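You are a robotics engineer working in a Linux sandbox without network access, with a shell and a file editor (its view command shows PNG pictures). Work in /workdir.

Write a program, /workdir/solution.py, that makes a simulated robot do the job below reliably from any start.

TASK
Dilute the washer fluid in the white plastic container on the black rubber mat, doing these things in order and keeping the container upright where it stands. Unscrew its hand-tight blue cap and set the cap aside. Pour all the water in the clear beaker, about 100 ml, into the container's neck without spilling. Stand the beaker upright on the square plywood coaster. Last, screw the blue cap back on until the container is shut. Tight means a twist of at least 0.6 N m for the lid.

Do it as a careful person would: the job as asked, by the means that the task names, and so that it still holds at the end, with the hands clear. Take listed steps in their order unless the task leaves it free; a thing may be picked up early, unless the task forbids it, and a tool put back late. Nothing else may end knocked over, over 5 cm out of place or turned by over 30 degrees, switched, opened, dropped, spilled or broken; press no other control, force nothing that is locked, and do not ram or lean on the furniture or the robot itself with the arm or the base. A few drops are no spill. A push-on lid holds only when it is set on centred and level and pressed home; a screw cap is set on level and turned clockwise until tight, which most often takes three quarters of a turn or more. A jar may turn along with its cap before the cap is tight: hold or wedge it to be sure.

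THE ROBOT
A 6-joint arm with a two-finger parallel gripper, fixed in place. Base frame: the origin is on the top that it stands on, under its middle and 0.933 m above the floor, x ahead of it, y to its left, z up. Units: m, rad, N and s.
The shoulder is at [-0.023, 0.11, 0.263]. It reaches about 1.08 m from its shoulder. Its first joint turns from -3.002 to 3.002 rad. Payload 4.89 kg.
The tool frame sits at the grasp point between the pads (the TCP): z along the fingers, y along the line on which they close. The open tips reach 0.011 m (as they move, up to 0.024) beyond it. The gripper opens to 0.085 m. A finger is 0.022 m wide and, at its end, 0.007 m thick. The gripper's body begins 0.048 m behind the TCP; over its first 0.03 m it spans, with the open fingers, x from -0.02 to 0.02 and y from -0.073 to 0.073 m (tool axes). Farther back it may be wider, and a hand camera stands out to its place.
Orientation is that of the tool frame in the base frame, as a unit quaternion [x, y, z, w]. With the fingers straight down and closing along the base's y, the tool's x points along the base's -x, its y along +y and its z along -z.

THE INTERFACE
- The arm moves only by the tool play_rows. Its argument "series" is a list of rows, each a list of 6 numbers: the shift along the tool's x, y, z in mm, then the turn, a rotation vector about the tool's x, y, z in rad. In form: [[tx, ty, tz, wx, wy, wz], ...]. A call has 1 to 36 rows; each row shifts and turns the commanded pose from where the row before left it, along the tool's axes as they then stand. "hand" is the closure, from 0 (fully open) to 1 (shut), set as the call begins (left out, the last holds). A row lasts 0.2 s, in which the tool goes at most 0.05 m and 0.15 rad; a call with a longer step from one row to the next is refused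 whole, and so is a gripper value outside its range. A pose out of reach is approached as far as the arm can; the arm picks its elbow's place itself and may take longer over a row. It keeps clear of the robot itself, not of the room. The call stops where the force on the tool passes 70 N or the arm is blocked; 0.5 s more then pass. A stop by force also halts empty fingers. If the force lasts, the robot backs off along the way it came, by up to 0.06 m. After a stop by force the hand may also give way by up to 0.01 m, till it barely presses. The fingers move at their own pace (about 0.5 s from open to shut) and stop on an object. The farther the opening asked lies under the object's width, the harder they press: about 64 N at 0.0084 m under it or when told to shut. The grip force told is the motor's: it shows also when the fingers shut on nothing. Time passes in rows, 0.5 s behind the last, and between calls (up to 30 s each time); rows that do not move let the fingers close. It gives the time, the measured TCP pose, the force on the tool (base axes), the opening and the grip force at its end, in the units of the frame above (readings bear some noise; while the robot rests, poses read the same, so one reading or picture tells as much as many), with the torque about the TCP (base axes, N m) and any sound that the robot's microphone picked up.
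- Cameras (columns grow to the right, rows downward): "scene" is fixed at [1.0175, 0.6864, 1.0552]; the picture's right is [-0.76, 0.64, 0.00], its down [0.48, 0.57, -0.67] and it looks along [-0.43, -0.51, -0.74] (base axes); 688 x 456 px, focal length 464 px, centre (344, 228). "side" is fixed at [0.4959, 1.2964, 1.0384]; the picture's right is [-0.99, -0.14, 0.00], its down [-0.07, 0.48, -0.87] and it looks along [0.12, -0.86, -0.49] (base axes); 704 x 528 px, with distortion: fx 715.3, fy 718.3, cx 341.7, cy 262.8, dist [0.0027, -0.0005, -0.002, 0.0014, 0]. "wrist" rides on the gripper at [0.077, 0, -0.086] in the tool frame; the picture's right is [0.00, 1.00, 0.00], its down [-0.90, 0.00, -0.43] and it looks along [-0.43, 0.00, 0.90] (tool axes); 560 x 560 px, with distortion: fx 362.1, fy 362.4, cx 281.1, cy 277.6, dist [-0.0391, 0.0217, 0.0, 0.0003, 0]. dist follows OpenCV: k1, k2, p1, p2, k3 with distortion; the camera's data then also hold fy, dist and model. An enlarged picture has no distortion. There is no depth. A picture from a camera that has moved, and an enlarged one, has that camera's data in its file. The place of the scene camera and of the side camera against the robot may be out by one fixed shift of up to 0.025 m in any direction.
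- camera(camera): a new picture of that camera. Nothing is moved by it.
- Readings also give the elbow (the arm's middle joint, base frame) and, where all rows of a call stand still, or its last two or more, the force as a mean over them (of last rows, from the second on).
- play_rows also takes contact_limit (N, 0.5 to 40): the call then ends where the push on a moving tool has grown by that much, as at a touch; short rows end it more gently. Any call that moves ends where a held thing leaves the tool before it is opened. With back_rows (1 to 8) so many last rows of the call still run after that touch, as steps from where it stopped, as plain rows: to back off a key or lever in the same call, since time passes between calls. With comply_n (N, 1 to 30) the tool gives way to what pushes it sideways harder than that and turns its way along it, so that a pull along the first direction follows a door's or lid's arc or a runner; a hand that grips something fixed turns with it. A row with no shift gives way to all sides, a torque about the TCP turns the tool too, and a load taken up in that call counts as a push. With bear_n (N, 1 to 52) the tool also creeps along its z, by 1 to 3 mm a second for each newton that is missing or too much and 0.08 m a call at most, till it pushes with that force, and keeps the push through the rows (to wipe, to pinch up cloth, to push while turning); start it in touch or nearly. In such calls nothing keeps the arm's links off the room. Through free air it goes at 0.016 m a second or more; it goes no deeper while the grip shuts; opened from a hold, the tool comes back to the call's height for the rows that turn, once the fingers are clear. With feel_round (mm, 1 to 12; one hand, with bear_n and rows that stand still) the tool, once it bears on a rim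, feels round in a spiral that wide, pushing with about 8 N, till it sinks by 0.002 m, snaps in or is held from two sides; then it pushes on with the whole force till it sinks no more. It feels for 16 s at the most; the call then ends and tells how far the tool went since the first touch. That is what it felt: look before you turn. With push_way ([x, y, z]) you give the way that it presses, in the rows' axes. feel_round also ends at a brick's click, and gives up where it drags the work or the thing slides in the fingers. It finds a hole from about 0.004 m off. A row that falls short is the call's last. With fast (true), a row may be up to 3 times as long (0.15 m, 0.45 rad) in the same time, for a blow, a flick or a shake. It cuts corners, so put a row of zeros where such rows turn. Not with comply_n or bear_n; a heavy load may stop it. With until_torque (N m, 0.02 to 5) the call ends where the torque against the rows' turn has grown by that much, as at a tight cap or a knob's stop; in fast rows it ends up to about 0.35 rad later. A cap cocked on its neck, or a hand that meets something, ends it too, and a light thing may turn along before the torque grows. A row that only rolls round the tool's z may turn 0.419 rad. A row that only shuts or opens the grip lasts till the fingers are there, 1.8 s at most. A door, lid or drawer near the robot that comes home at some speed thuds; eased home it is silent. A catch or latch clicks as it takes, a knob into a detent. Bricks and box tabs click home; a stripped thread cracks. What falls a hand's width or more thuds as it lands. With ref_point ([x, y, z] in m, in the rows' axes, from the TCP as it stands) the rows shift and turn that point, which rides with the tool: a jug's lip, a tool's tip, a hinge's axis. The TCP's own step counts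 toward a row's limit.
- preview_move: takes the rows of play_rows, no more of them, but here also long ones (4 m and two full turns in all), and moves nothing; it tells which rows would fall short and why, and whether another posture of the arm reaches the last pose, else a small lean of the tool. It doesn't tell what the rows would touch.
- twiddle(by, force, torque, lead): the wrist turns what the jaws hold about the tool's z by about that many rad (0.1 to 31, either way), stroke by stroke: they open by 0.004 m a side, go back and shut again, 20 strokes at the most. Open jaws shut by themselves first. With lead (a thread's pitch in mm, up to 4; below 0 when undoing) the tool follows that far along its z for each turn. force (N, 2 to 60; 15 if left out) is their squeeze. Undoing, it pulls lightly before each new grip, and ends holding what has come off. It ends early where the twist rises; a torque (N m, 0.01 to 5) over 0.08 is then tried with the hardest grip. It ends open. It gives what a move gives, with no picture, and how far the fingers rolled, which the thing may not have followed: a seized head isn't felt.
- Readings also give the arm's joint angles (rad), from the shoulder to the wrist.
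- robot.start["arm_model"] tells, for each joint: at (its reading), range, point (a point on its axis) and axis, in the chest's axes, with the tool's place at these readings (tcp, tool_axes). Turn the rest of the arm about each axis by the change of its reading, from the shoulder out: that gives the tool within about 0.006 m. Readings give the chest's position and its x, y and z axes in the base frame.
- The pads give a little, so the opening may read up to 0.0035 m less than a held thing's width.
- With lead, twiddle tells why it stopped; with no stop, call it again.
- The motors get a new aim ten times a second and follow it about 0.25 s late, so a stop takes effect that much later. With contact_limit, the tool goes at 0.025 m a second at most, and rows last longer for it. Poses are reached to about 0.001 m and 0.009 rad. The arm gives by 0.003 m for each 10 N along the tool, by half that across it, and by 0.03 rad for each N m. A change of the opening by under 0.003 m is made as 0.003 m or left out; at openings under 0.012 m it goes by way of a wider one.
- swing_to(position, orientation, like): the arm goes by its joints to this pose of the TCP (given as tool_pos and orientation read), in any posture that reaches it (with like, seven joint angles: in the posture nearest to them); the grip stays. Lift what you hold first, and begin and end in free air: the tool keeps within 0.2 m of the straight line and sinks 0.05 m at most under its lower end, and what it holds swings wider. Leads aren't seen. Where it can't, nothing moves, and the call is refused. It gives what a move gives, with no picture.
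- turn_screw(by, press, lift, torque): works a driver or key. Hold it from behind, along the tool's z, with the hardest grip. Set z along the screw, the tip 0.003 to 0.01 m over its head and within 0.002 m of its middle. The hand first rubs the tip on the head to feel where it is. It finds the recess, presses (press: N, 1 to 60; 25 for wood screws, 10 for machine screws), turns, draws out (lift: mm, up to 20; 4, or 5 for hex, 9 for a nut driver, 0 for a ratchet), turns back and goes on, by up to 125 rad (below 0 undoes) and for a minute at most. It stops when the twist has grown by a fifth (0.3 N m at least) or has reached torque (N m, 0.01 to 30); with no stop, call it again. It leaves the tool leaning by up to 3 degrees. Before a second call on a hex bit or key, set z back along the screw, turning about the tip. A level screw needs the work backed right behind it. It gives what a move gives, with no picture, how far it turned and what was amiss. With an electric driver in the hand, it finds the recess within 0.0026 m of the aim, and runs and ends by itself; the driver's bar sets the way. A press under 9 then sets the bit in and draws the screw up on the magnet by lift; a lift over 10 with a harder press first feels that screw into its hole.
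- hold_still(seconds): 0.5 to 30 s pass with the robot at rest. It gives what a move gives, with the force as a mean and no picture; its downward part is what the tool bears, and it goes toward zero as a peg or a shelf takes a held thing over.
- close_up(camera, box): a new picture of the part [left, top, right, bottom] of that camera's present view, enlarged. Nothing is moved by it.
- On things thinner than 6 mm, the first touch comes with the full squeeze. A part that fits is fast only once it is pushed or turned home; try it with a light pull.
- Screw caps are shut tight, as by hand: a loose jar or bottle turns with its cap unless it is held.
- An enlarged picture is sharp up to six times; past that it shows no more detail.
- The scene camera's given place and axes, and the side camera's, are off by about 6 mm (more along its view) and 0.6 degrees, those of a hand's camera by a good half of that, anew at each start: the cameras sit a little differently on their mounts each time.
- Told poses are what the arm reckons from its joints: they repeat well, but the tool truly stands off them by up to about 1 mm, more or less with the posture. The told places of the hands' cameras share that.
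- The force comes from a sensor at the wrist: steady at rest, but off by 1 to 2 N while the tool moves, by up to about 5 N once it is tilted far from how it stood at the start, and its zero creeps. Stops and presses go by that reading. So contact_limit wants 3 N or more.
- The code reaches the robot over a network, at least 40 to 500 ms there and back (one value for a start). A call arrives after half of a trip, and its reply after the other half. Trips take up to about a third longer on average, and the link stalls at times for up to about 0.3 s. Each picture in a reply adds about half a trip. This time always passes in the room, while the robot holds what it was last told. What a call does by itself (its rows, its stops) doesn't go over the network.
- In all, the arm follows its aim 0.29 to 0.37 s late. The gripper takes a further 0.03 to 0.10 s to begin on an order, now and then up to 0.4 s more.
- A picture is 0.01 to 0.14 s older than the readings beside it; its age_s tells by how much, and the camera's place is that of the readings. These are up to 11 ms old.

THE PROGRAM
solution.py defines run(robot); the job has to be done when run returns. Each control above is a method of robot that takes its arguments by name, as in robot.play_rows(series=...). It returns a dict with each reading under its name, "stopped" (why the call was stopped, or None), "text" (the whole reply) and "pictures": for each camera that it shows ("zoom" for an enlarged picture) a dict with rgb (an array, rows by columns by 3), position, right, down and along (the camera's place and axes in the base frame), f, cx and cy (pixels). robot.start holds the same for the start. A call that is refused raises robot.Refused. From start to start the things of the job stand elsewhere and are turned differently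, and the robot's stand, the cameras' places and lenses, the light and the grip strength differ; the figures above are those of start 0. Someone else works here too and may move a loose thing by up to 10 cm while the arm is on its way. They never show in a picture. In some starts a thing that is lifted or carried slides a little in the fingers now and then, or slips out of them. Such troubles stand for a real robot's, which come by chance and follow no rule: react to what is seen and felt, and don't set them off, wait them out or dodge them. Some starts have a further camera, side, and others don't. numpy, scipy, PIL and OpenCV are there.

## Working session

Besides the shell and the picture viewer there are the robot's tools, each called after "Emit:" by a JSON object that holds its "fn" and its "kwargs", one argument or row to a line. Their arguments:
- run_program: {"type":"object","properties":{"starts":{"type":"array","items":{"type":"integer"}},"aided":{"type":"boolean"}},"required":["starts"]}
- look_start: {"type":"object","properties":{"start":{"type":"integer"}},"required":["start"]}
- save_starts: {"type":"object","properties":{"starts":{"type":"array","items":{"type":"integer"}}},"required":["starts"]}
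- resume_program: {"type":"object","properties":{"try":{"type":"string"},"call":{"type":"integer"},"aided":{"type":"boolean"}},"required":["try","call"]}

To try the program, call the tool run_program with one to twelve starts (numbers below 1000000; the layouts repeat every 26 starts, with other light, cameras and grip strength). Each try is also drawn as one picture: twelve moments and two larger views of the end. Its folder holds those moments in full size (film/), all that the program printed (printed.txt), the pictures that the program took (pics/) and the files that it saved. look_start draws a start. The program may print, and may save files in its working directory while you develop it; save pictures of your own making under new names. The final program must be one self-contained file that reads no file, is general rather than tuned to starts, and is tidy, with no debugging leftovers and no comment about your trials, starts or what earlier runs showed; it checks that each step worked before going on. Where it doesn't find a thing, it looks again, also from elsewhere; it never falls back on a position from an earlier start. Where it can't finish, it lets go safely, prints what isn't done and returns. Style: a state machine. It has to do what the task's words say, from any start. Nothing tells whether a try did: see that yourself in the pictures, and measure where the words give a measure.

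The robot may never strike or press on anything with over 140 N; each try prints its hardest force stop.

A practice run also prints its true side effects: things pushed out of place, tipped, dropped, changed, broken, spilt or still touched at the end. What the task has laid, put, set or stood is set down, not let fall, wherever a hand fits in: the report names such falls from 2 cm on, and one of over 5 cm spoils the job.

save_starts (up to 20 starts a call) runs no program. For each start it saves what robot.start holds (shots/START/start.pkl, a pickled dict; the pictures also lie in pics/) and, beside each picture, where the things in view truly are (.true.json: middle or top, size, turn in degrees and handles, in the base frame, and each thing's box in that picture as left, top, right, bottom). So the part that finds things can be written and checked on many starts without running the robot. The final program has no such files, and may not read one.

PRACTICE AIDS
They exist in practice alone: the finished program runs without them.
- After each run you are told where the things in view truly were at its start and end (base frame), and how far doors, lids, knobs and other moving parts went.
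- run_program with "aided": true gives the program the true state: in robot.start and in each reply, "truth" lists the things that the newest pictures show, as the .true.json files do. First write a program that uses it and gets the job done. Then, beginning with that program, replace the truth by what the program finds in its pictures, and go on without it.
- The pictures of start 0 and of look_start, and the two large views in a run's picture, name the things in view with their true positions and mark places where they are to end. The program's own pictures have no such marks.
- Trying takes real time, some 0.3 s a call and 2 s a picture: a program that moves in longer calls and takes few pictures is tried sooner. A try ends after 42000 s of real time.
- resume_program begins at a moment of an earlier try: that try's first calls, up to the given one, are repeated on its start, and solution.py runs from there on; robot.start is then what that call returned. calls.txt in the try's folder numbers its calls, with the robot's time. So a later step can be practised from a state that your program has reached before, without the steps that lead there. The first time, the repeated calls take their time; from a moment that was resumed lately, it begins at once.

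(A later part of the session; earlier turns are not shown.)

```bash
cd /workdir/dev; cat p0_head.py p1_model.py p2_plan.py
```

```text
"""Dilute the washer fluid: uncap the container, pour the beaker's water in, stand the beaker
on the coaster and screw the cap back on.

The file runs from the bottom layer up: geometry, a model of the arm and the room, planning,
vision, motion, and last the state machine that does the job. Units are m, rad, N and s, and
places are in the base frame unless a comment says otherwise.
"""
import itertools
from collections import Counter
from collections.abc import Callable
from contextlib import suppress
from dataclasses import dataclass, replace
from enum import Enum, auto
from functools import partial

import cv2
import numpy as np
from scipy import ndimage, optimize
from scipy.sparse.csgraph import dijkstra
from scipy.spatial.transform import Rotation

# Sizes of the things of the job.
MAT_TOP, MAT_LENGTH, MAT_WIDTH = 0.016, 0.93, 0.5
JUG_RADIUS, SHOULDER_APEX, SHOULDER_SLOPE = 0.102, 0.296, 0.55
NECK_RADIUS, NECK_TOP = 0.0215, 0.299
CAP_RADIUS, CAP_HEIGHT, CAP_TOP = 0.024, 0.022, 0.303
BEAKER_RADIUS, BEAKER_HEIGHT, SPOUT_RADIUS = 0.035, 0.095, 0.0395
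COASTER_SIDE, COASTER_TOP = 0.09, 0.024
CAP_WIDTH, BEAKER_WIDTH = 2 * CAP_RADIUS, 2 * BEAKER_RADIUS
FULL_OPENING, CAP_OPENING = 0.085, 0.066

UP = np.array([0.0, 0.0, 1.0])


# ------------------------------------------------------------------------------------ geometry

def unit(v):
    return v / np.maximum(np.linalg.norm(v, axis=-1, keepdims=True), 1e-12)


def dot(a, b):
    return np.sum(a * b, axis=-1)


def wrap(angle):
    return (angle + np.pi) % (2 * np.pi) - np.pi


def heading(angle):
    """Level unit vector(s) at this angle from the base's x."""
    angle = np.asarray(angle, float)
    return np.stack([np.cos(angle), np.sin(angle), np.zeros_like(angle)], axis=-1)


def at_height(place, z):
    return np.array([place[0], place[1], z])


def apart(a, b):
    """Level distance."""
    return np.linalg.norm((a - b)[..., :2], axis=-1)


def settled(known, seen, tolerance):
    """The known place, unless the one just seen shows that the thing has been moved."""
    return known if apart(known, seen) < tolerance else seen


def frame(position=(0.0, 0.0, 0.0), turn=(0.0, 0.0, 0.0)):
    """4 x 4 pose(s) from position(s) and rotation vector(s)."""
    position, turn = np.broadcast_arrays(np.asarray(position, float), np.asarray(turn, float))
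    pose = np.zeros(position.shape[:-1] + (4, 4))
    rotations = Rotation.from_rotvec(np.array(turn).reshape(-1, 3)).as_matrix()
    pose[..., :3, :3] = rotations.reshape(position.shape[:-1] + (3, 3))
    pose[..., :3, 3] = position
    pose[..., 3, 3] = 1.0
    return pose


def about(axis, angle):
    return np.asarray(angle, float)[..., None] * np.eye(3)[axis]


def tool_pose(position, azimuth, pitch, roll=0.0):
    """Fingers along the azimuth, pitched down; the camera is on top (or ahead) at roll 0."""
    return (frame(position, about(2, azimuth)) @ frame(turn=about(1, np.pi / 2 + np.asarray(pitch)))
            @ frame(turn=about(2, np.pi + np.asarray(roll))))


def shifted(pose, shift):
    return frame(shift) @ pose


def carry_points(pose, points):
    """Points given in the frame(s) of pose, expressed in the parent frame."""
    return points @ np.swapaxes(pose[..., :3, :3], -1, -2) + pose[..., None, :3, 3]


def difference(a, b):
    """Shift and rotation vector that lead from pose a to pose b, in a's axes."""
    step = np.linalg.inv(a) @ b
    return step[:3, 3], Rotation.from_matrix(step[:3, :3]).as_rotvec()


def straight(a, b, step=0.01, turn_step=0.05):
    """Poses on the straight way from a (left out) to b."""
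    shift, turn = difference(a, b)
    count = int(max(np.linalg.norm(shift) / step, np.linalg.norm(turn) / turn_step)) + 1
    share = np.arange(1, count + 1)[:, None] / count
    return a @ frame(share * shift, share * turn)


def circle(radius, z, count):
    return radius * heading(np.arange(count) * 2 * np.pi / count) + z * UP


def segment_distance(points, a, b):
    span = b - a
    share = np.clip(dot(points - a, span) / dot(span, span), 0.0, 1.0)
    return np.linalg.norm(points - a - share[..., None] * span, axis=-1)


# ------------------------------------------------------------------------ the arm and the room

def hand_balls(opening):
    """Balls (x, y, z, radius; tool frame) that cover the hand at this opening."""
    half = opening / 2
    tip = 0.011 + 0.26 * (FULL_OPENING - opening)
    balls = [(0, 0, -0.088, 0.036), (0, 0, -0.12, 0.04), (-0.042, 0, -0.105, 0.03),
             (0.083, 0, -0.1, 0.023), (0.055, 0, -0.118, 0.012)]
    for side in (1, -1):
        balls += [(x, side * (half + 0.004), tip - back, 0.005)
                  for x in (-0.007, 0.007) for back in (0.004, 0.016, 0.028)]
        balls += [(x, side * (half + out), tip - 0.047, 0.011) for x in (-0.007, 0.007) for out in (0.008, 0.022)]
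        balls += [(0, side * (half / 2 + 0.039), -0.058, 0.016), (0, side * 0.055, -0.085, 0.018),
                  (0, side * 0.028, -0.07, 0.021)]
    return np.array(balls)


def cap_rims(margin=0.0):
    """Points on the cap's upper and lower edge, from the middle of its top."""
    return np.vstack([circle(CAP_RADIUS + margin, z, 48) for z in (margin, -CAP_HEIGHT - margin)])


def cap_balls(pose):
    """Balls that fill a cap whose top has this pose."""
    points = carry_points(pose, circle(CAP_RADIUS - CAP_HEIGHT / 2, -CAP_HEIGHT / 2, 8))
    return np.column_stack([points, np.full(len(points), CAP_HEIGHT / 2 + 0.002)])


def beaker_balls(pose):
    """Small balls on the wall of a beaker whose foot has this pose."""
    rings = [circle(BEAKER_RADIUS, z, 16) for z in np.linspace(0.0, BEAKER_HEIGHT, 6)]
    points = carry_points(pose, np.vstack(rings))
    return np.column_stack([points, np.full(len(points), 0.001)])


class Arm:
    """Kinematics of the six-joint arm, with the sizes that the robot tells.

    Joint vectors hold the six joints that move. The elbow stays up and the wrist is never flipped.
    """
    MOVING = [0, 1, 3, 4, 5, 6]

    def __init__(self, start):
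        model = start["arm_model"]
        point, axis = np.array(model["point"]), np.array(model["axis"])
        self.shoulder = point[0] + np.array(start["chest position"])
        self.upper = np.linalg.norm(np.cross(point[3] - point[1], axis[1]))
        self.fore = np.linalg.norm(np.cross(point[4] - point[3], axis[1]))
        self.upper_side, self.fore_side, self.hand_side = (point[[1, 4, 5]] - point[0]) @ axis[1]
        self.wrist_link = (point[5] - point[6]) @ axis[5]
        self.hand_length = (np.array(model["tcp"]) - point[5]) @ axis[6]
        self.low, self.high = np.array(model["range"])[self.MOVING].T + [[0.02], [-0.02]]
        # Keep the elbow from swinging out behind, from locking straight and from folding up.
        self.low[1], self.low[2], self.high[2] = -0.7, 0.1, 2.7

    def bearing(self, place):
        return np.arctan2(place[1] - self.shoulder[1], place[0] - self.shoulder[0])

    def joints(self, poses):
        """Joint angles for the poses; NaN where the arm cannot or should not go."""
        x, z = poses[..., :3, 0], poses[..., :3, 2]
        centre = poses[..., :3, 3] - self.hand_length * z - self.shoulder
        with np.errstate(invalid="ignore"):
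            base = (np.arctan2(centre[..., 1], centre[..., 0])
                    - np.arcsin(self.hand_side / np.hypot(centre[..., 0], centre[..., 1])))
            out, side = heading(base), heading(base + np.pi / 2)
            link = unit(np.cross(z, side))
            reach = centre - self.wrist_link * link
            ahead, above = dot(reach, out), reach[..., 2]
            elbow = np.arccos((ahead ** 2 + above ** 2 - self.upper ** 2 - self.fore ** 2)
                              / (2 * self.upper * self.fore))
            lift = np.arctan2(ahead, above) - np.arctan2(self.fore * np.sin(elbow),
                                                         self.upper + self.fore * np.cos(elbow))
            middle = (self.low[3] + self.high[3]) / 2
            bend = wrap(lift + elbow + np.pi / 2 - np.arctan2(dot(link, out), link[..., 2]) - middle) + middle
            q = np.stack([base, lift, elbow, bend, np.arccos(dot(z, side)),
                          np.arctan2(-dot(x, np.cross(z, link)), -dot(x, link))], axis=-1)
        return np.where(self.slack(q)[..., None] > 0, q, np.nan)

    def slack(self, q):
        """How far the arm is from a joint's limit, from its full reach and from a flat wrist, as a length."""
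        to_limits = np.minimum(np.minimum(q - self.low, self.high - q).min(axis=-1), np.sin(q[..., 4]) - 0.2)
        return np.minimum(0.15 * to_limits, 2 * (self.upper + self.fore) * (1 - np.cos(q[..., 2] / 2)))

    def chain(self, q):
        """Tool pose(s), and the links as (one end, other end, radius)."""
        out, side = heading(q[..., 0]), heading(q[..., 0] + np.pi / 2)

        def leaning(angle):
            return np.sin(angle)[..., None] * out + np.cos(angle)[..., None] * UP

        elbow = self.shoulder + self.upper * leaning(q[..., 1])
        reach = elbow + self.fore * leaning(q[..., 1] + q[..., 2])
        link = leaning(q[..., 1] + q[..., 2] - q[..., 3] + np.pi / 2)
        knuckle = reach + self.hand_side * side
        centre = knuckle + self.wrist_link * link
        z = np.cos(q[..., 4:5]) * side + np.sin(q[..., 4:5]) * np.cross(side, link)
        x = -np.cos(q[..., 5:6]) * link - np.sin(q[..., 5:6]) * np.cross(z, link)
        pose = np.zeros(q.shape[:-1] + (4, 4))
        pose[..., :3, :] = np.stack([x, np.cross(z, x), z, centre + self.hand_length * z], axis=-1)
        pose[..., 3, 3] = 1.0
        links = [(self.shoulder + self.upper_side * side, elbow + self.upper_side * side, 0.058),
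                 (elbow + (self.upper_side + 0.02) * side, elbow, 0.064),
                 (elbow + self.fore_side * side, reach + self.fore_side * side, 0.046),
                 (reach - 0.015 * side, knuckle, 0.044),
                 (knuckle - 0.025 * link, centre, 0.044),
                 (centre - 0.025 * z, centre + 0.095 * z, 0.043)]
        return pose, links

    def gap(self, q, room, balls):
        """Least distance of the arm and the hand's balls from the room, the arm itself and its limits."""
        gaps, slack = np.full(q.shape[:-1], -1.0), self.slack(q)
        valid = slack > 0
        if not valid.any():
            return gaps
        pose, links = self.chain(q[valid])
        points, radii = [], []
        for (a, b, radius), count in zip(links, (6, 3, 10, 4, 4, 4)):
            points.append(a[:, None] + np.linspace(0, 1, count)[:, None] * (b - a)[:, None])
            radii.append(np.full(count, radius))
        points.append(carry_points(pose, balls[:, :3]))
        radii.append(balls[:, 3])
        least = (room.distance(np.hstack(points)) - np.hstack(radii)).min(axis=1)
        column = (at_height(self.shoulder, 0.0), self.shoulder + 0.02 * UP, 0.085)
        post = (np.array([-0.1, -0.17, 0.0]), np.array([-0.1, -0.17, 1.5]), 0.035)
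        for (a, b, radius), first in ((column, 3), (post, 0), (links[0], 3), (links[2], 6)):
            spacing = segment_distance(np.hstack(points[first:]), a[..., None, :], b[..., None, :])
            least = np.minimum(least, (spacing - np.hstack(radii[first:])).min(axis=1) - radius - 0.015)
        gaps[valid] = np.minimum(least, slack[valid])
        return gaps


@dataclass(frozen=True)
class Mat:
    """The rubber mat; `back` is the bearing from its middle to the wall behind it."""
    middle: np.ndarray
    back: float

    def local(self, points):
        """Distances from the middle toward the wall, and along it."""
        offset = points[..., :2] - self.middle[:2]
        return offset @ heading(self.back)[:2], offset @ heading(self.back + np.pi / 2)[:2]

    def inset(self, points):
        across, along = self.local(points)
        return np.minimum(MAT_WIDTH / 2 - np.abs(across), MAT_LENGTH / 2 - np.abs(along))

    def grid(self, step, beyond):
        """Places all over the mat, and this far beyond its three open edges."""
        across = np.arange(-MAT_WIDTH / 2 - beyond, MAT_WIDTH / 2 + min(beyond, 0.0), step)
        along = np.arange(-MAT_LENGTH / 2 - beyond, MAT_LENGTH / 2 + beyond, step)
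        return carry_points(frame(self.middle, about(2, self.back)), floor_grid(across, along, 0.0).reshape(-1, 3))


@dataclass(frozen=True)
class Room:
    """What the arm has to keep clear of. `stands` lists (place, radius, top) of lower things."""
    mat: Mat
    jug: np.ndarray
    stands: tuple = ()
    wall_doubt: float = 0.0
    floor: float = MAT_TOP

    @property
    def without_jug(self):
        return replace(self, jug=np.full(3, 9.0))

    def without(self, place):
        return replace(self, stands=tuple(stand for stand in self.stands if apart(stand[0], place) > 0))

    def jug_distance(self, points):
        radius, z = np.hypot(points[..., 0] - self.jug[0], points[..., 1] - self.jug[1]), points[..., 2]
        shoulder = (z - SHOULDER_APEX + SHOULDER_SLOPE * radius) / np.hypot(1, SHOULDER_SLOPE)
        neck = np.hypot(np.maximum(radius - NECK_RADIUS, 0), np.maximum(z - NECK_TOP, 0))
        return np.minimum(np.maximum(radius - JUG_RADIUS, shoulder), neck)

    def hides(self, points, eye):
        """Whether the container stands between each of these low points and the eye."""
        reach = np.clip((CAP_TOP - points[:, 2:]) / np.maximum(eye[2] - points[:, 2:], 0.01), 0.0, 1.0)
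        on_the_way = points + np.linspace(0.0, 1.0, 16)[:, None, None] * reach * (eye - points)
        return (self.jug_distance(on_the_way).min(axis=0) < 0.003) & (points[:, 2] < SHOULDER_APEX - 0.05)

    def distance(self, points):
        x, y, z = np.moveaxis(points, -1, 0)
        across, _ = self.mat.local(points)
        wall = MAT_WIDTH / 2 - across - self.wall_doubt
        aisle = np.maximum(across + MAT_WIDTH / 2 + 0.12, z - 0.14)
        plate = np.maximum(np.maximum(np.abs(x) - 0.15, np.abs(y + 0.045) - 0.18), z - 0.11)
        least = np.minimum.reduce([z - self.floor, wall, aisle, plate, self.jug_distance(points)])
        for place, radius, top in self.stands:
            least = np.minimum(least, np.maximum(np.hypot(x - place[0], y - place[1]) - radius, z - top))
        return least


# ------------------------------------------------------------------------------------ planning

TRAVEL_GAP = 0.022                          # kept from everything on free ways
WORK_GAP = 0.012                            # kept while reaching for or setting down a thing
LEAST_GAP = 0.003                           # has to do there if nothing else can be had
POUR_GAP = 0.007                            # kept between the container and the beaker or hand
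BACK_OFF = 0.075                            # length of the straight way in to the beaker and out again
LIFT = 0.05
LIP_SHORT = 0.007                           # the lip stays this far short of the neck's middle
HIGHEST_FALL = 0.03                         # of the water, from the lip to the neck
SPARES = (0.014, 0.003, -0.004)             # room to spare in a pour: as wished, at least, and after a slide
TILTS = np.radians(np.arange(0, 106, 3))
FLOWING = TILTS > np.radians(56)
STROKE_STEP = 0.1
JOINT_WEIGHTS = np.array([1.0, 1.0, 0.7, 0.4, 0.4, 0.15])


def roadmap(arm, room, balls, ends, samples, joints, span, weights):
    """Joint path between two end nodes, by way of sample nodes where need be; or None.

    joints(nodes) gives the joint angles at nodes, and span(a, b) the step from one node to another.
    """
    def distance(a, b):
        return np.linalg.norm(span(a, b) * weights, axis=-1)

    def between(a, b):
        way = np.linspace(a, a + span(a, b), int(distance(a, b) / 0.01) + 2)
        # Near an end that is itself cramped, less room has to do.
        need = np.minimum(TRAVEL_GAP, (end_gaps - 0.002 + 0.08 * distance(way[:, None], ends)).min(axis=1))
        path = joints(way)
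        return path if np.abs(np.diff(path, axis=0)).max() < 0.3 and np.all(arm.gap(path, room, balls) >= need) else None

    end_gaps = arm.gap(joints(ends), room, balls)
    if end_gaps[0] < -0.05 or end_gaps[1] < 0:
        return None
    direct = between(*ends)
    if direct is not None:
        return direct
    around = np.random.default_rng(0).normal(0.0, 0.08, (2, 300, len(weights))) / weights + ends[:, None]
    nodes = np.vstack([ends] + [some[arm.gap(joints(some), room, balls) > TRAVEL_GAP + 0.01][:count]
                                for some, count in zip([samples, *around], (100, 15, 15))])
    cost, known = distance(nodes[:, None], nodes[None]) + 0.15, {}
    for _ in range(400):
        before = dijkstra(cost, indices=0, return_predecessors=True)[1]
        if before[1] < 0:
            break
        order = [1]
        while order[0] != 0:
            order.insert(0, before[order[0]])
        for edge in zip(order, order[1:]):
            if edge not in known:
                known[edge] = between(nodes[edge[0]], nodes[edge[1]])
            if known[edge] is None:
                cost[edge] = 0.0
                break
        else:
            return np.vstack([known[edge] for edge in zip(order, order[1:])])
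    return None


def joint_distance(a, b):
    return np.linalg.norm((a - b) * JOINT_WEIGHTS, axis=-1)


def free_route(arm, room, balls, start, goal):
    """Joint path between two tool poses, or None."""
    ends, rng = arm.joints(np.array([start, goal])), np.random.default_rng(0)
    samples = (ends[0] + rng.random((1500, 1)) * (ends[1] - ends[0])
               + rng.random((1500, 1)) * rng.normal(0.0, [0.45, 0.5, 0.5, 0.75, 0.6, 0.6], (1500, 6)))
    return roadmap(arm, room, balls, ends, samples, lambda q: q, lambda a, b: b - a, JOINT_WEIGHTS)


@dataclass(frozen=True)
class Hold:
    """How the beaker sits in the hand, which takes it from the side with the camera underneath.

    `beaker` is the pose of its foot in the tool frame, x pointing away from the wrist, and
    `spout` is the bearing of the spout on it.
    """
    beaker: np.ndarray
    spout: float = 0.0

    @classmethod
    def pitched(cls, pitch):
        depth = min(0.045, (0.045 - BEAKER_RADIUS * np.cos(pitch)) / np.sin(pitch))
        tool = tool_pose((BEAKER_HEIGHT - depth) * UP, 0.0, pitch, np.pi) @ frame([0, 0, -0.003])
        return cls(np.linalg.inv(tool))

    @property
    def balls(self):
        return np.vstack([hand_balls(BEAKER_WIDTH), beaker_balls(self.beaker)])

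    def upright(self, foot, yaw):
        """Tool pose(s) that put the beaker upright on this spot."""
        return frame(foot, about(2, yaw)) @ np.linalg.inv(self.beaker)


def carry_route(arm, room, hold, start, goal):
    """Joint path between two tool poses on which the beaker stays upright, or None."""
    def node(pose):
        """The bearing, distance and height of the beaker's foot, and its turn against that bearing."""
        foot = pose @ hold.beaker
        place, bearing = foot[:3, 3], arm.bearing(foot[:3, 3])
        return [bearing, apart(place, arm.shoulder), place[2], np.arctan2(foot[1, 0], foot[0, 0]) - bearing]

    def joints(nodes):
        feet = at_height(arm.shoulder, 0.0) + nodes[:, 1:2] * heading(nodes[:, 0]) + nodes[:, 2:3] * UP
        return arm.joints(hold.upright(feet, nodes[:, 0] + nodes[:, 3]))

    def span(a, b):
        return np.concatenate([(b - a)[..., :3], wrap(b - a)[..., 3:]], axis=-1)

    ends = np.array([node(start), node(goal)])
    low, high = np.minimum(*ends)[:3] - [0.4, 0.2, 0.0], np.maximum(*ends)[:3] + [0.4, 0.1, 0.15]
    samples = np.random.default_rng(0).uniform([*low, -np.pi], [*high, np.pi], (1500, 4))
    return roadmap(arm, room, hold.balls, ends, samples, joints, span, [0.8, 1.0, 1.0, 0.25])


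def path_gap(arm, room, balls, poses):
    """Least gap along each of the paths (last axis of the poses); -1 for one the arm can't follow."""
    q = arm.joints(poses)
    smooth = np.abs(np.diff(q, axis=-2)).max(axis=(-1, -2)) < 0.5
    gaps = np.full(smooth.shape, -1.0)
    gaps[smooth] = arm.gap(q[smooth], room, balls).min(axis=-1)
    return gaps


def standing_yaws(arm, room, hold, foot):
    """(gap, yaw) of the ways to take or leave the beaker on this spot, the roomiest first."""
    yaws = arm.bearing(foot) + np.radians(np.arange(-180, 180, 7.5))
    there = hold.upright(foot, yaws)[:, None]
    way_in = there @ frame(about(2, np.linspace(-BACK_OFF, 0.0, 3)))
    way_up = frame(about(2, np.linspace(0.0, LIFT, 2))) @ there
    gaps = path_gap(arm, room, hand_balls(FULL_OPENING), np.concatenate([way_in, way_up], axis=1))
    return sorted(((gap, yaw) for gap, yaw in zip(gaps, yaws) if gap >= LEAST_GAP), reverse=True)


class Pour:
    """Tilting the held beaker about one point of its rim, `side` being that point's bearing on it."""

    def __init__(self, room, hold, side):
        self.room, self.hold, self.side = room, hold, side
        lip = (SPOUT_RADIUS if side == hold.spout else BEAKER_RADIUS) * heading(side) + BEAKER_HEIGHT * UP
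        self.from_lip = np.linalg.inv(hold.beaker @ frame(lip, about(2, side)))
        self.neck = at_height(room.jug, NECK_TOP)
        # At each tilt the lip comes as low as the container's shoulder and neck allow.
        balls, rises = hold.balls, np.arange(0.01, 0.13, 0.002)
        points = carry_points(self.poses(0.0, TILTS, 0.0), balls[:, :3])
        gaps = (room.jug_distance(points + rises[:, None, None, None] * UP) - balls[:, 3]).min(axis=-1)
        needed = POUR_GAP + np.where(FLOWING, 0.0, 0.015 * (1 - TILTS / TILTS[FLOWING][0]))
        lowest = np.where(gaps < needed, rises[:, None] + 0.002, rises[0]).max(axis=0)
        self.rises = np.maximum.accumulate(lowest[::-1])[::-1]
        self.fall = self.rises[FLOWING].mean()

    def poses(self, azimuth, tilts, rises=None):
        rises = np.interp(tilts, TILTS, self.rises) if rises is None else rises
        lips = np.asarray(rises)[..., None] * UP - [LIP_SHORT, 0.0, 0.0]
        return frame(self.neck, about(2, azimuth)) @ frame(lips, about(1, tilts)) @ self.from_lip

    def gaps(self, arm, azimuths):
        """Room that the arm has in pouring toward each azimuth. The rises keep the hand off the container."""
        poses = self.poses(azimuths[:, None], TILTS[[*range(0, len(TILTS), 3), -1]])
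        return np.minimum(path_gap(arm, self.room, np.array([[0.0, 0.0, -0.12, 0.04]]), poses),
                          path_gap(arm, self.room.without_jug, self.hold.balls, poses))


def pouring_sides(spout):
    """(cost, side): the water leaves by the spout, or else by plain rim well away from it."""
    sides = [(abs(spout) / 2, spout)] if abs(spout) < np.radians(70) else []
    return sorted(sides + [(1.0 + abs(side) / 2, side) for side in np.radians(np.arange(-75, 76, 15))
                           if abs(wrap(side - spout)) > np.radians(55)])


def plan_pour(arm, room, hold, side, start, spare):
    """(pour, azimuth, route to its first pose) for pouring over this side with room to spare, or None."""
    pour, azimuths = Pour(room, hold, side), np.radians(np.arange(0, 360, 10))
    if pour.fall > HIGHEST_FALL - spare:
        return None
    gaps, firsts = pour.gaps(arm, azimuths), pour.poses(azimuths, 0.0)
    merit = np.minimum(gaps, 0.05) - 0.01 * joint_distance(arm.joints(firsts), arm.joints(start))
    for index in sorted(np.flatnonzero(gaps >= WORK_GAP + spare), key=lambda k: -merit[k])[:4]:
        route = carry_route(arm, room, hold, start, firsts[index])
        if route is not None:
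            return pour, azimuths[index], route
    return None


def beaker_grasps(arm, room, foot, spout, coaster, pouring):
    """Yield (hold, yaw) for taking the beaker so that the rest of its way is open, the best first."""
    def cramped(gap):
        return 50 * max(0.035 - gap, 0.0) + 5 * (gap < WORK_GAP)

    options = []
    for pitch in np.radians([30, 40, 50, 60, 70, 80]):
        hold = Hold.pitched(pitch)
        coaster_gap = max([gap for gap, _ in standing_yaws(arm, room, hold, coaster)], default=-0.05)
        for gap, yaw in standing_yaws(arm, room, hold, foot):
            taken = replace(hold, spout=wrap(spout - yaw))
            by_finger = np.radians(70) < abs(taken.spout) < np.radians(125)
            cost = abs(pitch - np.radians(45)) + cramped(gap) + cramped(coaster_gap) + 2 * by_finger
            if pouring:
                options += [(cost + extra - 100 * spare, taken, yaw, side, spare)
                            for extra, side in pouring_sides(taken.spout) for spare in SPARES[:2]]
            else:
                options.append((cost, taken, yaw, None, None))
    hopeless = set()
    for _, hold, yaw, side, spare in sorted(options, key=lambda option: option[0]):
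        if pouring:
            kind = (round(hold.beaker[0, 0], 2), round(side / np.radians(15)), side == hold.spout, spare)
            if kind in hopeless or not plan_pour(arm, room, hold, side, hold.upright(foot + LIFT * UP, yaw), spare):
                hopeless.add(kind)
                continue
        yield hold, yaw


def turning_range(arm, room, top):
    """Tool poses, straight down and in clockwise order, for the longest free stroke on the cap."""
    poses = tool_pose(top, arm.bearing(top), np.pi / 2, np.arange(-31, 63) * STROKE_STEP)
    q = arm.joints(poses)
    gaps = arm.gap(q, room.without_jug, hand_balls(CAP_OPENING))
    gaps[1:][np.abs(np.diff(q[:, 5])) > 1.0] = -1.0
    for need, length in itertools.product((WORK_GAP + 0.005, LEAST_GAP), range(32, 9, -2)):
        least = np.lib.stride_tricks.sliding_window_view(gaps, length).min(axis=1)
        if least.max() >= need:
            return poses[least.argmax():least.argmax() + length]
    return None


def viewpoints(arm, room, balls, mount, poses, target, slope, now):
    """Of these tool poses, those with a free sight of the target, the best first.

    The best look down at about this slope, have room around them and lie near the pose `now`.
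    """
    poses = poses.reshape(-1, 4, 4)
    lines, q = (poses @ mount)[:, :3, 3] - target, arm.joints(poses)
    cost = 4 * np.abs(np.arcsin(unit(lines)[:, 2]) - slope) + joint_distance(q, arm.joints(now))
    on_the_way = target + np.linspace(0.0, 1.0, 16)[:, None, None] * lines
    hidden = (room.jug_distance(on_the_way).min(axis=0) < 0.04) & (target[2] < SHOULDER_APEX - 0.05)
    order = np.argsort(cost + 2 * hidden)[:min(600, np.isfinite(cost).sum())]
    gaps = arm.gap(q[order], room, balls)
    cost = (cost + 2 * hidden)[order] + 20 * np.maximum(0.05 - gaps, 0.0)
    return poses[order[[k for k in np.argsort(cost) if gaps[k] > TRAVEL_GAP]]]
```

```bash
cd /workdir/dev; cat p3_view.py p4_find.py p4_glass.py
```

```text
# -------------------------------------------------------------------------------------- vision

def hand_hulls(opening):
    """Corners (tool frame) of convex pieces that cover what the wrist camera sees of the hand."""
    half = opening / 2
    tip = 0.011 + 0.26 * (FULL_OPENING - opening)

    def box(depth, ys, zs):
        return list(itertools.product((-depth, depth), ys, zs))

    hulls = [box(0.03, (-0.036, 0.036), (-0.07, -0.061))]
    for side in (1, -1):
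        hulls.append(box(0.011, (side * half, side * (half + 0.008)), (tip - 0.038, tip)))
        hulls.append(box(0.018, (side * (half + 0.003), side * (half + 0.03)), (tip - 0.052, tip - 0.04))
                     + box(0.02, (side * 0.025, side * 0.075), (-0.064,)))
    return [np.array(hull) for hull in hulls]


class View:
    """One picture with its camera.

    For the wrist camera, `tool` is the tool's pose and `hulls` are the convex pieces (corners in
    the tool frame) that hide the room: the hand and what it holds.
    """

    def __init__(self, picture, tool=None, hulls=()):
        self.rgb = np.ascontiguousarray(picture["rgb"][..., :3])
        self.told = np.eye(4)
        self.told[:3] = np.column_stack([picture[k] for k in ("right", "down", "along", "position")])
        self.told[:3, :3] = Rotation.from_matrix(self.told[:3, :3]).as_matrix()
        self.pose = self.told
        self.focal = np.array([picture["f"], picture.get("fy", picture["f"])])
        self.centre = np.array([picture["cx"], picture["cy"]]) - 0.5
        self.dist = np.array(picture.get("dist", np.zeros(5)), float)
        self.tool, self.hulls = tool, hulls
        self.cache = {}

    def correct(self, error):
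        """Apply the error of the camera's mount: a shift and a turn in its own axes."""
        self.pose = self.told @ frame(error[:3], error[3:])
        self.cache.pop("usable", None)
        return self

    @property
    def position(self):
        return self.pose[:3, 3]

    def project(self, points):
        """Pixels of the points; far outside the picture for those behind or beside the camera."""
        local = (points - self.position) @ self.pose[:3, :3]
        depth = np.maximum(local[..., 2], 1e-3)
        x, y = np.clip(local[..., 0] / depth, -3, 3), np.clip(local[..., 1] / depth, -3, 3)
        k1, k2, p1, p2, _ = self.dist
        r2 = np.minimum(x * x + y * y, 1.5)
        scale = 1 + r2 * (k1 + k2 * r2)
        bent = np.stack([x * scale + 2 * p1 * x * y + p2 * (r2 + 2 * x * x),
                         y * scale + p1 * (r2 + 2 * y * y) + 2 * p2 * x * y], axis=-1)
        return np.where(local[..., 2:] > 1e-3, bent * self.focal + self.centre, -1e4)

    def rays(self, pixels):
        """Unit vectors, in the camera's axes, along which these pixels look."""
        flat = ((np.asarray(pixels, float) - self.centre) / self.focal).reshape(-1, 1, 2)
        flat = cv2.undistortPoints(flat, np.eye(3), self.dist)[:, 0]
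        return unit(np.column_stack([flat, np.ones(len(flat))]))

    def clear_rays(self):
        """Rays through the parts of the picture that lie farthest from the hand and the border."""
        space = cv2.distanceTransform(self.usable.astype(np.uint8), cv2.DIST_L2, 3)[::20, ::20]
        rows, columns = np.nonzero(space > 0.85 * space.max())
        return self.rays(20 * np.column_stack([columns, rows]))[::len(rows) // 8 + 1]

    def on_plane(self, pixel, z):
        """The point at height z that this pixel shows, and whether it lies before the camera."""
        ray = self.pose[:3, :3] @ self.rays(pixel)[0]
        reach = (z - self.position[2]) / ray[2]
        return self.position + reach * ray, reach > 0

    def scale_at(self, point):
        """Pixels per metre at the point."""
        return self.focal[0] / max((point - self.position) @ self.pose[:3, 2], 0.02)

    def cached(self, key, make):
        if key not in self.cache:
            self.cache[key] = make()
        return self.cache[key]

    @property
    def usable(self):
        """1 where the picture shows the room, 0 on the hand and at the border."""
        def make():
            mask = np.zeros(self.rgb.shape[:2], np.uint8)
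            mask[2:-2, 2:-2] = 1
            for hull in self.hulls:
                corners = self.project(carry_points(self.tool, hull)).astype(np.int32)
                cv2.fillConvexPoly(mask, cv2.convexHull(corners), 0)
            return cv2.erode(mask, np.ones((7, 7), np.uint8)).astype(np.float32)
        return self.cached("usable", make)

    @property
    def kinds(self):
        """Three layers that tell how much each pixel looks dark, wooden and pale."""
        def make():
            smooth = cv2.GaussianBlur(self.rgb.astype(np.float32), (0, 0), 1.0)
            level = smooth.max(axis=2)
            warmth = (smooth[..., 0] - smooth[..., 2]) / (level + 10)
            wooden = np.clip((warmth - 0.2) / 0.1, 0, 1) * np.clip((level - 50) / 30, 0, 1)
            bright = np.clip((level - 85) / 30, 0, 1)
            return np.dstack([(1 - wooden) * (1 - bright), wooden, (1 - wooden) * bright])
        return self.cached("kinds", make) * self.usable[..., None]

    @property
    def blueness(self):
        """Above 0 where the picture is as blue as the cap."""
        def make():
            red, green, blue = np.moveaxis(cv2.GaussianBlur(self.rgb.astype(np.float32), (0, 0), 0.8), -1, 0)
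            return np.minimum((blue - red) / (blue + 20) - 0.3, (blue - green) / (blue + 20) - 0.17)
        return self.cached("blueness", make)


def sample(image, pixels):
    """The image's values at the pixels, 0 outside it."""
    flat = pixels.reshape(-1, 2).astype(np.float32)
    padded = np.vstack([flat, np.zeros((-len(flat) % 1024, 2), np.float32)]).reshape(-1, 1024, 2)
    values = cv2.remap(image, padded, None, cv2.INTER_LINEAR)
    return values.reshape((-1,) + image.shape[2:])[:len(flat)].reshape(pixels.shape[:-1] + image.shape[2:])


def floor_grid(xs, ys, z):
    x, y = np.meshgrid(xs, ys, indexing="ij")
    return np.stack([x, y, np.full_like(x, z)], axis=-1)


def mat_pattern(step):
    """Points round the mat's edge (x toward the wall) and their weights for dark, wooden, pale."""
    reach_x, reach_y = round((MAT_WIDTH / 2 + 0.08) / step), round((MAT_LENGTH / 2 + 0.08) / step)
    points = floor_grid(np.arange(-reach_x, reach_x + 1) * step, np.arange(-reach_y, reach_y + 1) * step, MAT_TOP)
    inset = Mat(np.zeros(3), 0.0).inset(points)
    weights = np.zeros(points.shape, np.float32)
    weights[inset > 0] = (0.2, -0.5, 0.0)
    weights[(inset > 0) & (inset < 0.08)] = (1.0, -1.0, -0.3)
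    weights[inset < 0] = (-1.0, 1.0, -0.3)
    weights[points[..., 0] > MAT_WIDTH / 2] = (-0.5, 0.5, 0.0)
    weights[points[..., 0] > MAT_WIDTH / 2 + 0.025] = (-1.0, -1.0, 1.0)
    return points, weights


def find_mat(views, guess=None):
    """The dark rectangle with wood on three sides and the wall behind it, or None."""
    layers = [view.kinds for view in views]

    def seen(points):
        return sum(sample(layer, view.project(points)) for view, layer in zip(views, layers))

    if guess is None:
        step, best = 0.02, -np.inf
        span = np.arange(-80, 81) * step
        plan, weights = seen(floor_grid(span, span, MAT_TOP)), mat_pattern(step)[1]
        for back in np.radians(np.arange(0, 360, 3)):
            grid = carry_points(frame(turn=about(2, back)), floor_grid(span, span, 0.0))
            turned = sample(plan, grid[..., 1::-1] / step + 80)
            score = sum(cv2.filter2D(turned[..., k], -1, weights[..., k]) for k in range(3))
            score[np.linalg.norm(grid, axis=-1) > 1.3] = -np.inf
            if score.max() > best:
                best, guess = score.max(), Mat(grid.reshape(-1, 3)[score.argmax()], back)

    points, weights = mat_pattern(0.008)

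    def placed(x):
        return seen(carry_points(frame([x[0], x[1], 0.0], about(2, x[2])), points))

    start = np.array([guess.middle[0], guess.middle[1], guess.back])
    fit = optimize.minimize(lambda x: -np.sum(placed(x) * weights), start, method="Nelder-Mead", options={
        "initial_simplex": start + np.vstack([np.zeros(3), np.diag([0.02, 0.02, 0.04])]), "xatol": 5e-4, "fatol": 1})
    kinds = placed(fit.x)
    agreement = -fit.fun / max(np.sum(kinds.sum(axis=-1) * weights.max(axis=-1)), 1.0)
    front, back = (kinds[side * points[..., 0] > MAT_WIDTH / 2 + 0.025].sum() for side in (-1, 1))
    if agreement < 0.5 or max(front, back) < 100:
        return None
    return Mat(at_height(fit.x, MAT_TOP), fit.x[2])


def blue_spots(view, z):
    """Places at height z of the blue patches that have about the size and shape of the cap."""
    count, _, stats, middles = cv2.connectedComponentsWithStats(
        ((view.blueness > 0) & (view.usable > 0)).astype(np.uint8))
    spots = []
    for (_, _, width, height, area), middle in zip(stats[1:count], middles[1:count]):
        place, ahead = view.on_plane(middle, z)
        size = area / (np.pi * (CAP_RADIUS * view.scale_at(place)) ** 2)
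        if ahead and 0.45 < size < 2.0 and area > 0.55 * width * height and max(width, height) < 2.2 * min(width, height):
            spots.append(place)
    return spots


def climb(score, starts, steps):
    """The best parameters near any of the starts, by a pattern search, and their score."""
    moves = np.array(list(itertools.product(*[(0, -step, step) if step else (0,) for step in steps])))
    for scale in (1, 1, 1, 0.5, 0.5, 0.25, 0.25):
        tries = starts[:, None] + scale * moves
        scores = score(tries.reshape(-1, len(steps))).reshape(len(starts), -1)
        starts = tries[np.arange(len(starts)), scores.argmax(axis=1)]
    return starts[scores.max(axis=1).argmax()], scores.max()


def leaders(score, grid, count):
    return grid[np.argsort(-score(grid))[:count]]


def standing(x, z):
    """Upright poses at height z from rows of (x, y, yaw)."""
    return frame(np.column_stack([x[:, :2], np.full(len(x), z)]), about(2, x[:, 2]))


def eyes(view, poses):
    """The camera's place in the frame of each pose."""
    return np.einsum("nij,ni->nj", poses[:, :3, :3], view.position - poses[:, :3, 3])[:, None]


def evidence(views, room, poses, middle, match, chance):
    """For each pose, how far the views that show it match it better than by chance, summed."""
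    total, middles = np.zeros(len(poses)), poses[:, :3, 3] + middle * UP
    for view in views:
        shown = np.flatnonzero(np.all(np.abs(view.project(middles) - view.centre) < 1.1 * view.centre, axis=1))
        shown = shown[~room.hides(middles[shown], view.position)]
        if len(shown):
            total[shown] += np.maximum(match(view, poses[shown]) - chance, 0.0)
    return total


@dataclass(frozen=True)
class Solid:
    """A flat-topped thing that is known by its outline; its frame sits in the middle of its top.

    `shade` makes the layer, from red, green and blue, in which it is brighter than its ground.
    """
    edge: np.ndarray
    normals: np.ndarray
    height: float
    shade: Callable
    yaws: tuple = (0.0,)
    far_weight: float = 1.0

    def match(self, view, poses, blur):
        """How clearly the picture shows the outline at each pose, from 0 to 1; blur is in m."""
        scale = view.scale_at(np.median(poses[:, :3, 3], axis=0))
        pixels = max(round(2 * blur * scale) / 2, 1.0)
        layer = view.cached((self.shade, pixels), lambda: cv2.GaussianBlur(
            self.shade(*np.moveaxis(view.rgb.astype(np.float32), -1, 0)), (0, 0), 0.8 * pixels))
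        near = dot(eyes(view, poses) - self.edge, self.normals) > 0
        edge = self.edge - self.height * near[..., None] * UP
        inside, outside = (view.project(carry_points(poses, edge + out * self.normals * pixels / scale))
                           for out in (-1.3, 1.3))
        weights = np.where(near, 1.0, self.far_weight)
        shown = weights * sample(view.usable, inside) * sample(view.usable, outside)
        fall = np.tanh(sample(layer, inside) - sample(layer, outside))
        return dot(shown, fall) / np.maximum(shown.sum(axis=1), 0.7 * weights.sum(axis=1))

    def find(self, views, room, z):
        """Pose of the top of the thing, which is at this height over the mat; or None."""
        def score(blur):
            return lambda x: evidence(views, room, standing(x, z), 0.0, partial(self.match, blur=blur), 0.2)

        grid = np.array([(x, y, yaw) for x, y, _ in room.mat.grid(0.007, 0.0) for yaw in self.yaws])
        turn = self.yaws[-1] / 10
        rough, _ = climb(score(0.002), leaders(score(0.004), grid, 20), [0.002, 0.002, turn])
        fine, best = climb(score(0.0006), rough[None], [0.0006, 0.0006, turn / 3])
        global DBG; DBG=best+0.2
        return standing(fine[None], z)[0] if best > 0.28 else None


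def rounded_square(side, rounding):
    """Points on the edge of a square with rounded corners, and the normals there."""
    rays = circle(1.0, 0.0, 40)
    square = side / 2 * rays / np.abs(rays).max(axis=1, keepdims=True)
    core = np.clip(square, rounding - side / 2, side / 2 - rounding)
    return core + rounding * unit(square - core), unit(square - core)


ROUND = circle(1.0, 0.0, 32)
CAP = Solid((CAP_RADIUS - 0.0003) * ROUND - 0.001 * UP, ROUND, CAP_HEIGHT - 0.001,
            lambda red, green, blue: 5 * (blue - np.maximum(red, 0.8 * green)) / (blue + 50))
NECK = Solid(0.0204 * ROUND - 0.0125 * UP, ROUND, 0.0,
             lambda red, green, blue: -3 * np.log(red + green + blue + 30), far_weight=0.3)
COASTER = Solid(*rounded_square(COASTER_SIDE, 0.012), 0.0,
                lambda red, green, blue: 3 * np.log(np.maximum(red - 0.8 * blue, 0) + 10),
                yaws=tuple(np.radians(np.arange(0, 90, 15))))


def cap_slide(view, held):
    """How far the cap has slid along the pads (tool frame) from its pose `held`, or None."""
    def score(blur):
        return lambda x: CAP.match(view, view.tool @ frame(x) @ held, blur) - np.abs(x) @ [35, 0, 8]

    grid = np.mgrid[-0.012:0.0121:0.002, 0:1, -0.014:0.0141:0.002].reshape(3, -1).T
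    rough, _ = climb(score(0.001), leaders(score(0.002), grid, 5), [0.001, 0.0, 0.001])
    fine, best = climb(score(0.0004), rough[None], [0.0004, 0.0, 0.0004])
    global DBG; DBG=best
    return fine if best > 0.2 else None


def fit_mount(views, top):
    """The error of the wrist camera's mount and the place of the cap's top, from views of the cap.

    Gives None if too few of the views show the cap, or if they disagree.
    """
    sightings = []
    for view in views:
        def score(blur):
            return lambda x: CAP.match(view, frame(x), blur)

        grid = top + np.mgrid[-0.024:0.0241:0.004, -0.024:0.0241:0.004, 0:1].reshape(3, -1).T
        along = view.pose[:3, :3]
        rough, _ = climb(score(0.0015), leaders(score(0.003), grid, 3), [0.002, 0.002, 0.003])
        shift, best = climb(lambda x: score(0.0005)(rough + x @ along.T), np.zeros((1, 3)), [0.0005, 0.0005, 0.002])
        place = rough + along @ shift - CAP_HEIGHT / 4 * UP
        if best > 0.5 and sample(view.usable, view.project(place + 1.2 * CAP_RADIUS * ROUND)).mean() > 0.8:
            sightings.append((view.told, (place - view.position) @ along))

    def misfits(x):
        rows = []
        for told, seen in sightings:
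            camera = told @ frame(x[:3], x[3:6])
            expected = (np.array([x[6], x[7], CAP_TOP - CAP_HEIGHT / 4]) - camera[:3, 3]) @ camera[:3, :3]
            distance = np.linalg.norm(expected)
            rows += [*(unit(seen) * distance - expected) / (0.0004 + 0.001 * distance),
                     (np.linalg.norm(seen) - distance) / (0.06 * distance)]
        return np.array(rows)

    if len(sightings) < 4:
        return None
    fit = optimize.least_squares(lambda x: np.concatenate([misfits(x), x[:3] / 0.004, x[3:6] / 0.006]),
                                 np.append(np.zeros(6), top[:2]), loss="soft_l1", x_scale=0.001)
    global DBG; DBG=len(sightings),np.abs(misfits(fit.x)).max(),np.abs(misfits(fit.x)).mean()
    return (fit.x[:6], at_height(fit.x[6:], CAP_TOP)) if np.abs(misfits(fit.x)).mean() < 1.5 else None


def line_layers(view, blur):
    """Layers that tell, by direction, how clearly an edge and a thin dark line run through each pixel."""
    def make():
        level = np.log(view.rgb.astype(np.float32) + 10)
        dy, dx = np.gradient(cv2.GaussianBlur(level, (0, 0), 0.9), axis=(0, 1))
        xx, xy, yy = (cv2.GaussianBlur(dot(a, b), (0, 0), 0.8) for a, b in ((dx, dx), (dx, dy), (dy, dy)))
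        edge = np.dstack([xx - yy, 2 * xy]) / (xx + yy + 4 * np.percentile(xx + yy, 30) + 1e-6)[..., None]
        grey = cv2.GaussianBlur(level.mean(axis=2), (0, 0), 1.2)
        xx, xy, yy = (cv2.Sobel(grey, -1, 2 - k, k) for k in range(3))
        line = np.dstack([xx - yy, 2 * xy, xx + yy])
        size = np.linalg.norm(line, axis=2, keepdims=True)
        line /= size + 3 * np.percentile(size, 30) + 1e-6
        return np.dstack([edge, line[..., :2] * np.clip(2 * line[..., 2:], 0, 1)]) * view.usable[..., None]
    return view.cached(("lines", blur), lambda: cv2.GaussianBlur(view.cached("lines", make), (0, 0), blur))


def along_curves(view, curves, blur):
    """For each piece of these polylines, how well an edge and a dark line of the picture follow it."""
    pixels = view.project(curves)
    x, y = np.moveaxis(unit(np.diff(pixels, axis=-2)), -1, 0)
    values = sample(line_layers(view, blur), (pixels[..., 1:, :] + pixels[..., :-1, :]) / 2)
    return values[..., ::2] * (y * y - x * x)[..., None] - values[..., 1::2] * (2 * x * y)[..., None]


def beaker_lines(view, poses, blur, spout=None, pieces=32):
    """How well the picture follows the foot, the sides and the rim of a beaker at each pose.

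    The rim is given by quarters, the two near ones first, as an edge and as a dark line.
    """
    radius, rounding = BEAKER_RADIUS - 0.001, 0.0047
    eye = eyes(view, poses)
    facing = np.arctan2(eye[..., 1], eye[..., 0])
    half = np.arccos(radius / np.maximum(np.linalg.norm(eye[..., :2], axis=-1), radius))
    outward = heading(facing + half * np.linspace(-1, 1, 15))
    core = (radius - rounding) * outward + rounding * UP
    sight = eye - core
    foot = core + rounding * unit(np.abs(sight[..., 2:]) * outward
                                  - np.maximum(dot(sight, outward) - rounding, 0)[..., None] * UP)
    left, right = (foot[:, [end]] + np.linspace(0.1, 1, 10)[:, None] * (0.085 * UP - 0.0013 * outward[:, [end]])
                   for end in (0, -1))
    body = along_curves(view, carry_points(poses, np.hstack([left[:, ::-1], foot, right])), blur)[..., 0]
    share = np.linspace(0, 2, pieces // 2 + 1)
    bearings = facing + np.hstack([half * (share - 1), half + (np.pi - half) * share[1:]])
    bulge = 0.0 if spout is None else 0.0038 * np.clip(1 - np.abs(wrap(bearings - spout))[..., None] / 0.53, 0, 1) ** 1.8
    rim = (radius + 0.0003 + bulge) * heading(bearings) + BEAKER_HEIGHT * UP
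    quarters = along_curves(view, carry_points(poses, rim), blur).reshape(len(poses), 4, -1, 2).mean(axis=2)
    return body[:, 10:-10].mean(axis=1), (body[:, :10] + body[:, -10:]).mean(axis=1) / 2, quarters


def find_beaker(views, room, coaster):
    """Pose of the foot of the beaker, x toward the spout, on the mat or on the coaster; or None."""
    def feet(x):
        on_coaster = coaster is not None and apart(x, coaster) < COASTER_SIDE / 2
        return standing(x, np.where(on_coaster, COASTER_TOP, MAT_TOP))

    def score(blur, **shape):
        def match(view, poses):
            foot, sides, rim = beaker_lines(view, poses, blur, **shape)
            weaker_half = np.sort(rim[..., 0], axis=1)[:, :2].mean(axis=1)
            return 0.15 * foot + 0.15 * sides + 0.5 * rim[..., 1].mean(axis=1) + 0.2 * weaker_half
        return lambda x: evidence(views, room, feet(x), BEAKER_HEIGHT / 2, match, 0.2)

    place, best = climb(score(1.3), leaders(score(1.6), room.mat.grid(0.004, 0.06) * [1, 1, 0], 40), [0.0015, 0.0015, 0.0])
    turns = place + about(2, np.radians(np.arange(0, 360, 10)))
    fine, _ = climb(score(0.8, spout=0.0, pieces=96), turns, [0.0004, 0.0004, 0.05])
    global DBG; DBG=best+0.2
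    return feet(fine[None])[0] if best > 0.13 else None


def beaker_in_hand(view, hold):
    """The hold as the picture shows it, or None. The beaker can slide along the pads and pivot on them."""
    def poses(x):
        """Rows of x: shift of the foot, and how far the rim is shifted ahead."""
        return hold.beaker @ frame(x[:, :3], about(1, (x[:, 3] - x[:, 0]) / BEAKER_HEIGHT))

    def score(blur):
        def match(x):
            beakers = view.tool @ poses(x)
            foot, sides, rim = beaker_lines(view, beakers, blur, hold.spout)
            near, far = rim.sum(axis=2).reshape(-1, 2, 2).mean(axis=2).T
            # The far half of the rim counts only as far as it stands apart from the near half.
            opening = np.clip((eyes(view, beakers)[:, 0, 2] - BEAKER_HEIGHT) / 0.01, 0, 1)
            slide = np.sqrt(((x[:, 3] - x[:, 0]) / 0.02) ** 2 + (x[:, 3] / 0.015) ** 2 + (x[:, 2] / 0.04) ** 2 + 0.05)
            return (foot + 1.7 * sides + near + opening * far) / 4.7 - 0.15 * slide
        return match

    grid = np.mgrid[-0.03:0.0301:0.003, 0:1, -0.044:0.0081:0.0013, -0.016:0.0161:0.004].reshape(4, -1).T
    rough, _ = climb(score(2.0), leaders(score(2.5), grid, 30), [0.0015, 0.0, 0.0007, 0.002])
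    fine, best = climb(score(1.4), rough[None], [0.001, 0.0005, 0.0005, 0.001])
    global DBG; DBG=best,fine
    return replace(hold, beaker=poses(fine[None])[0]) if best > 0.3 else None
```

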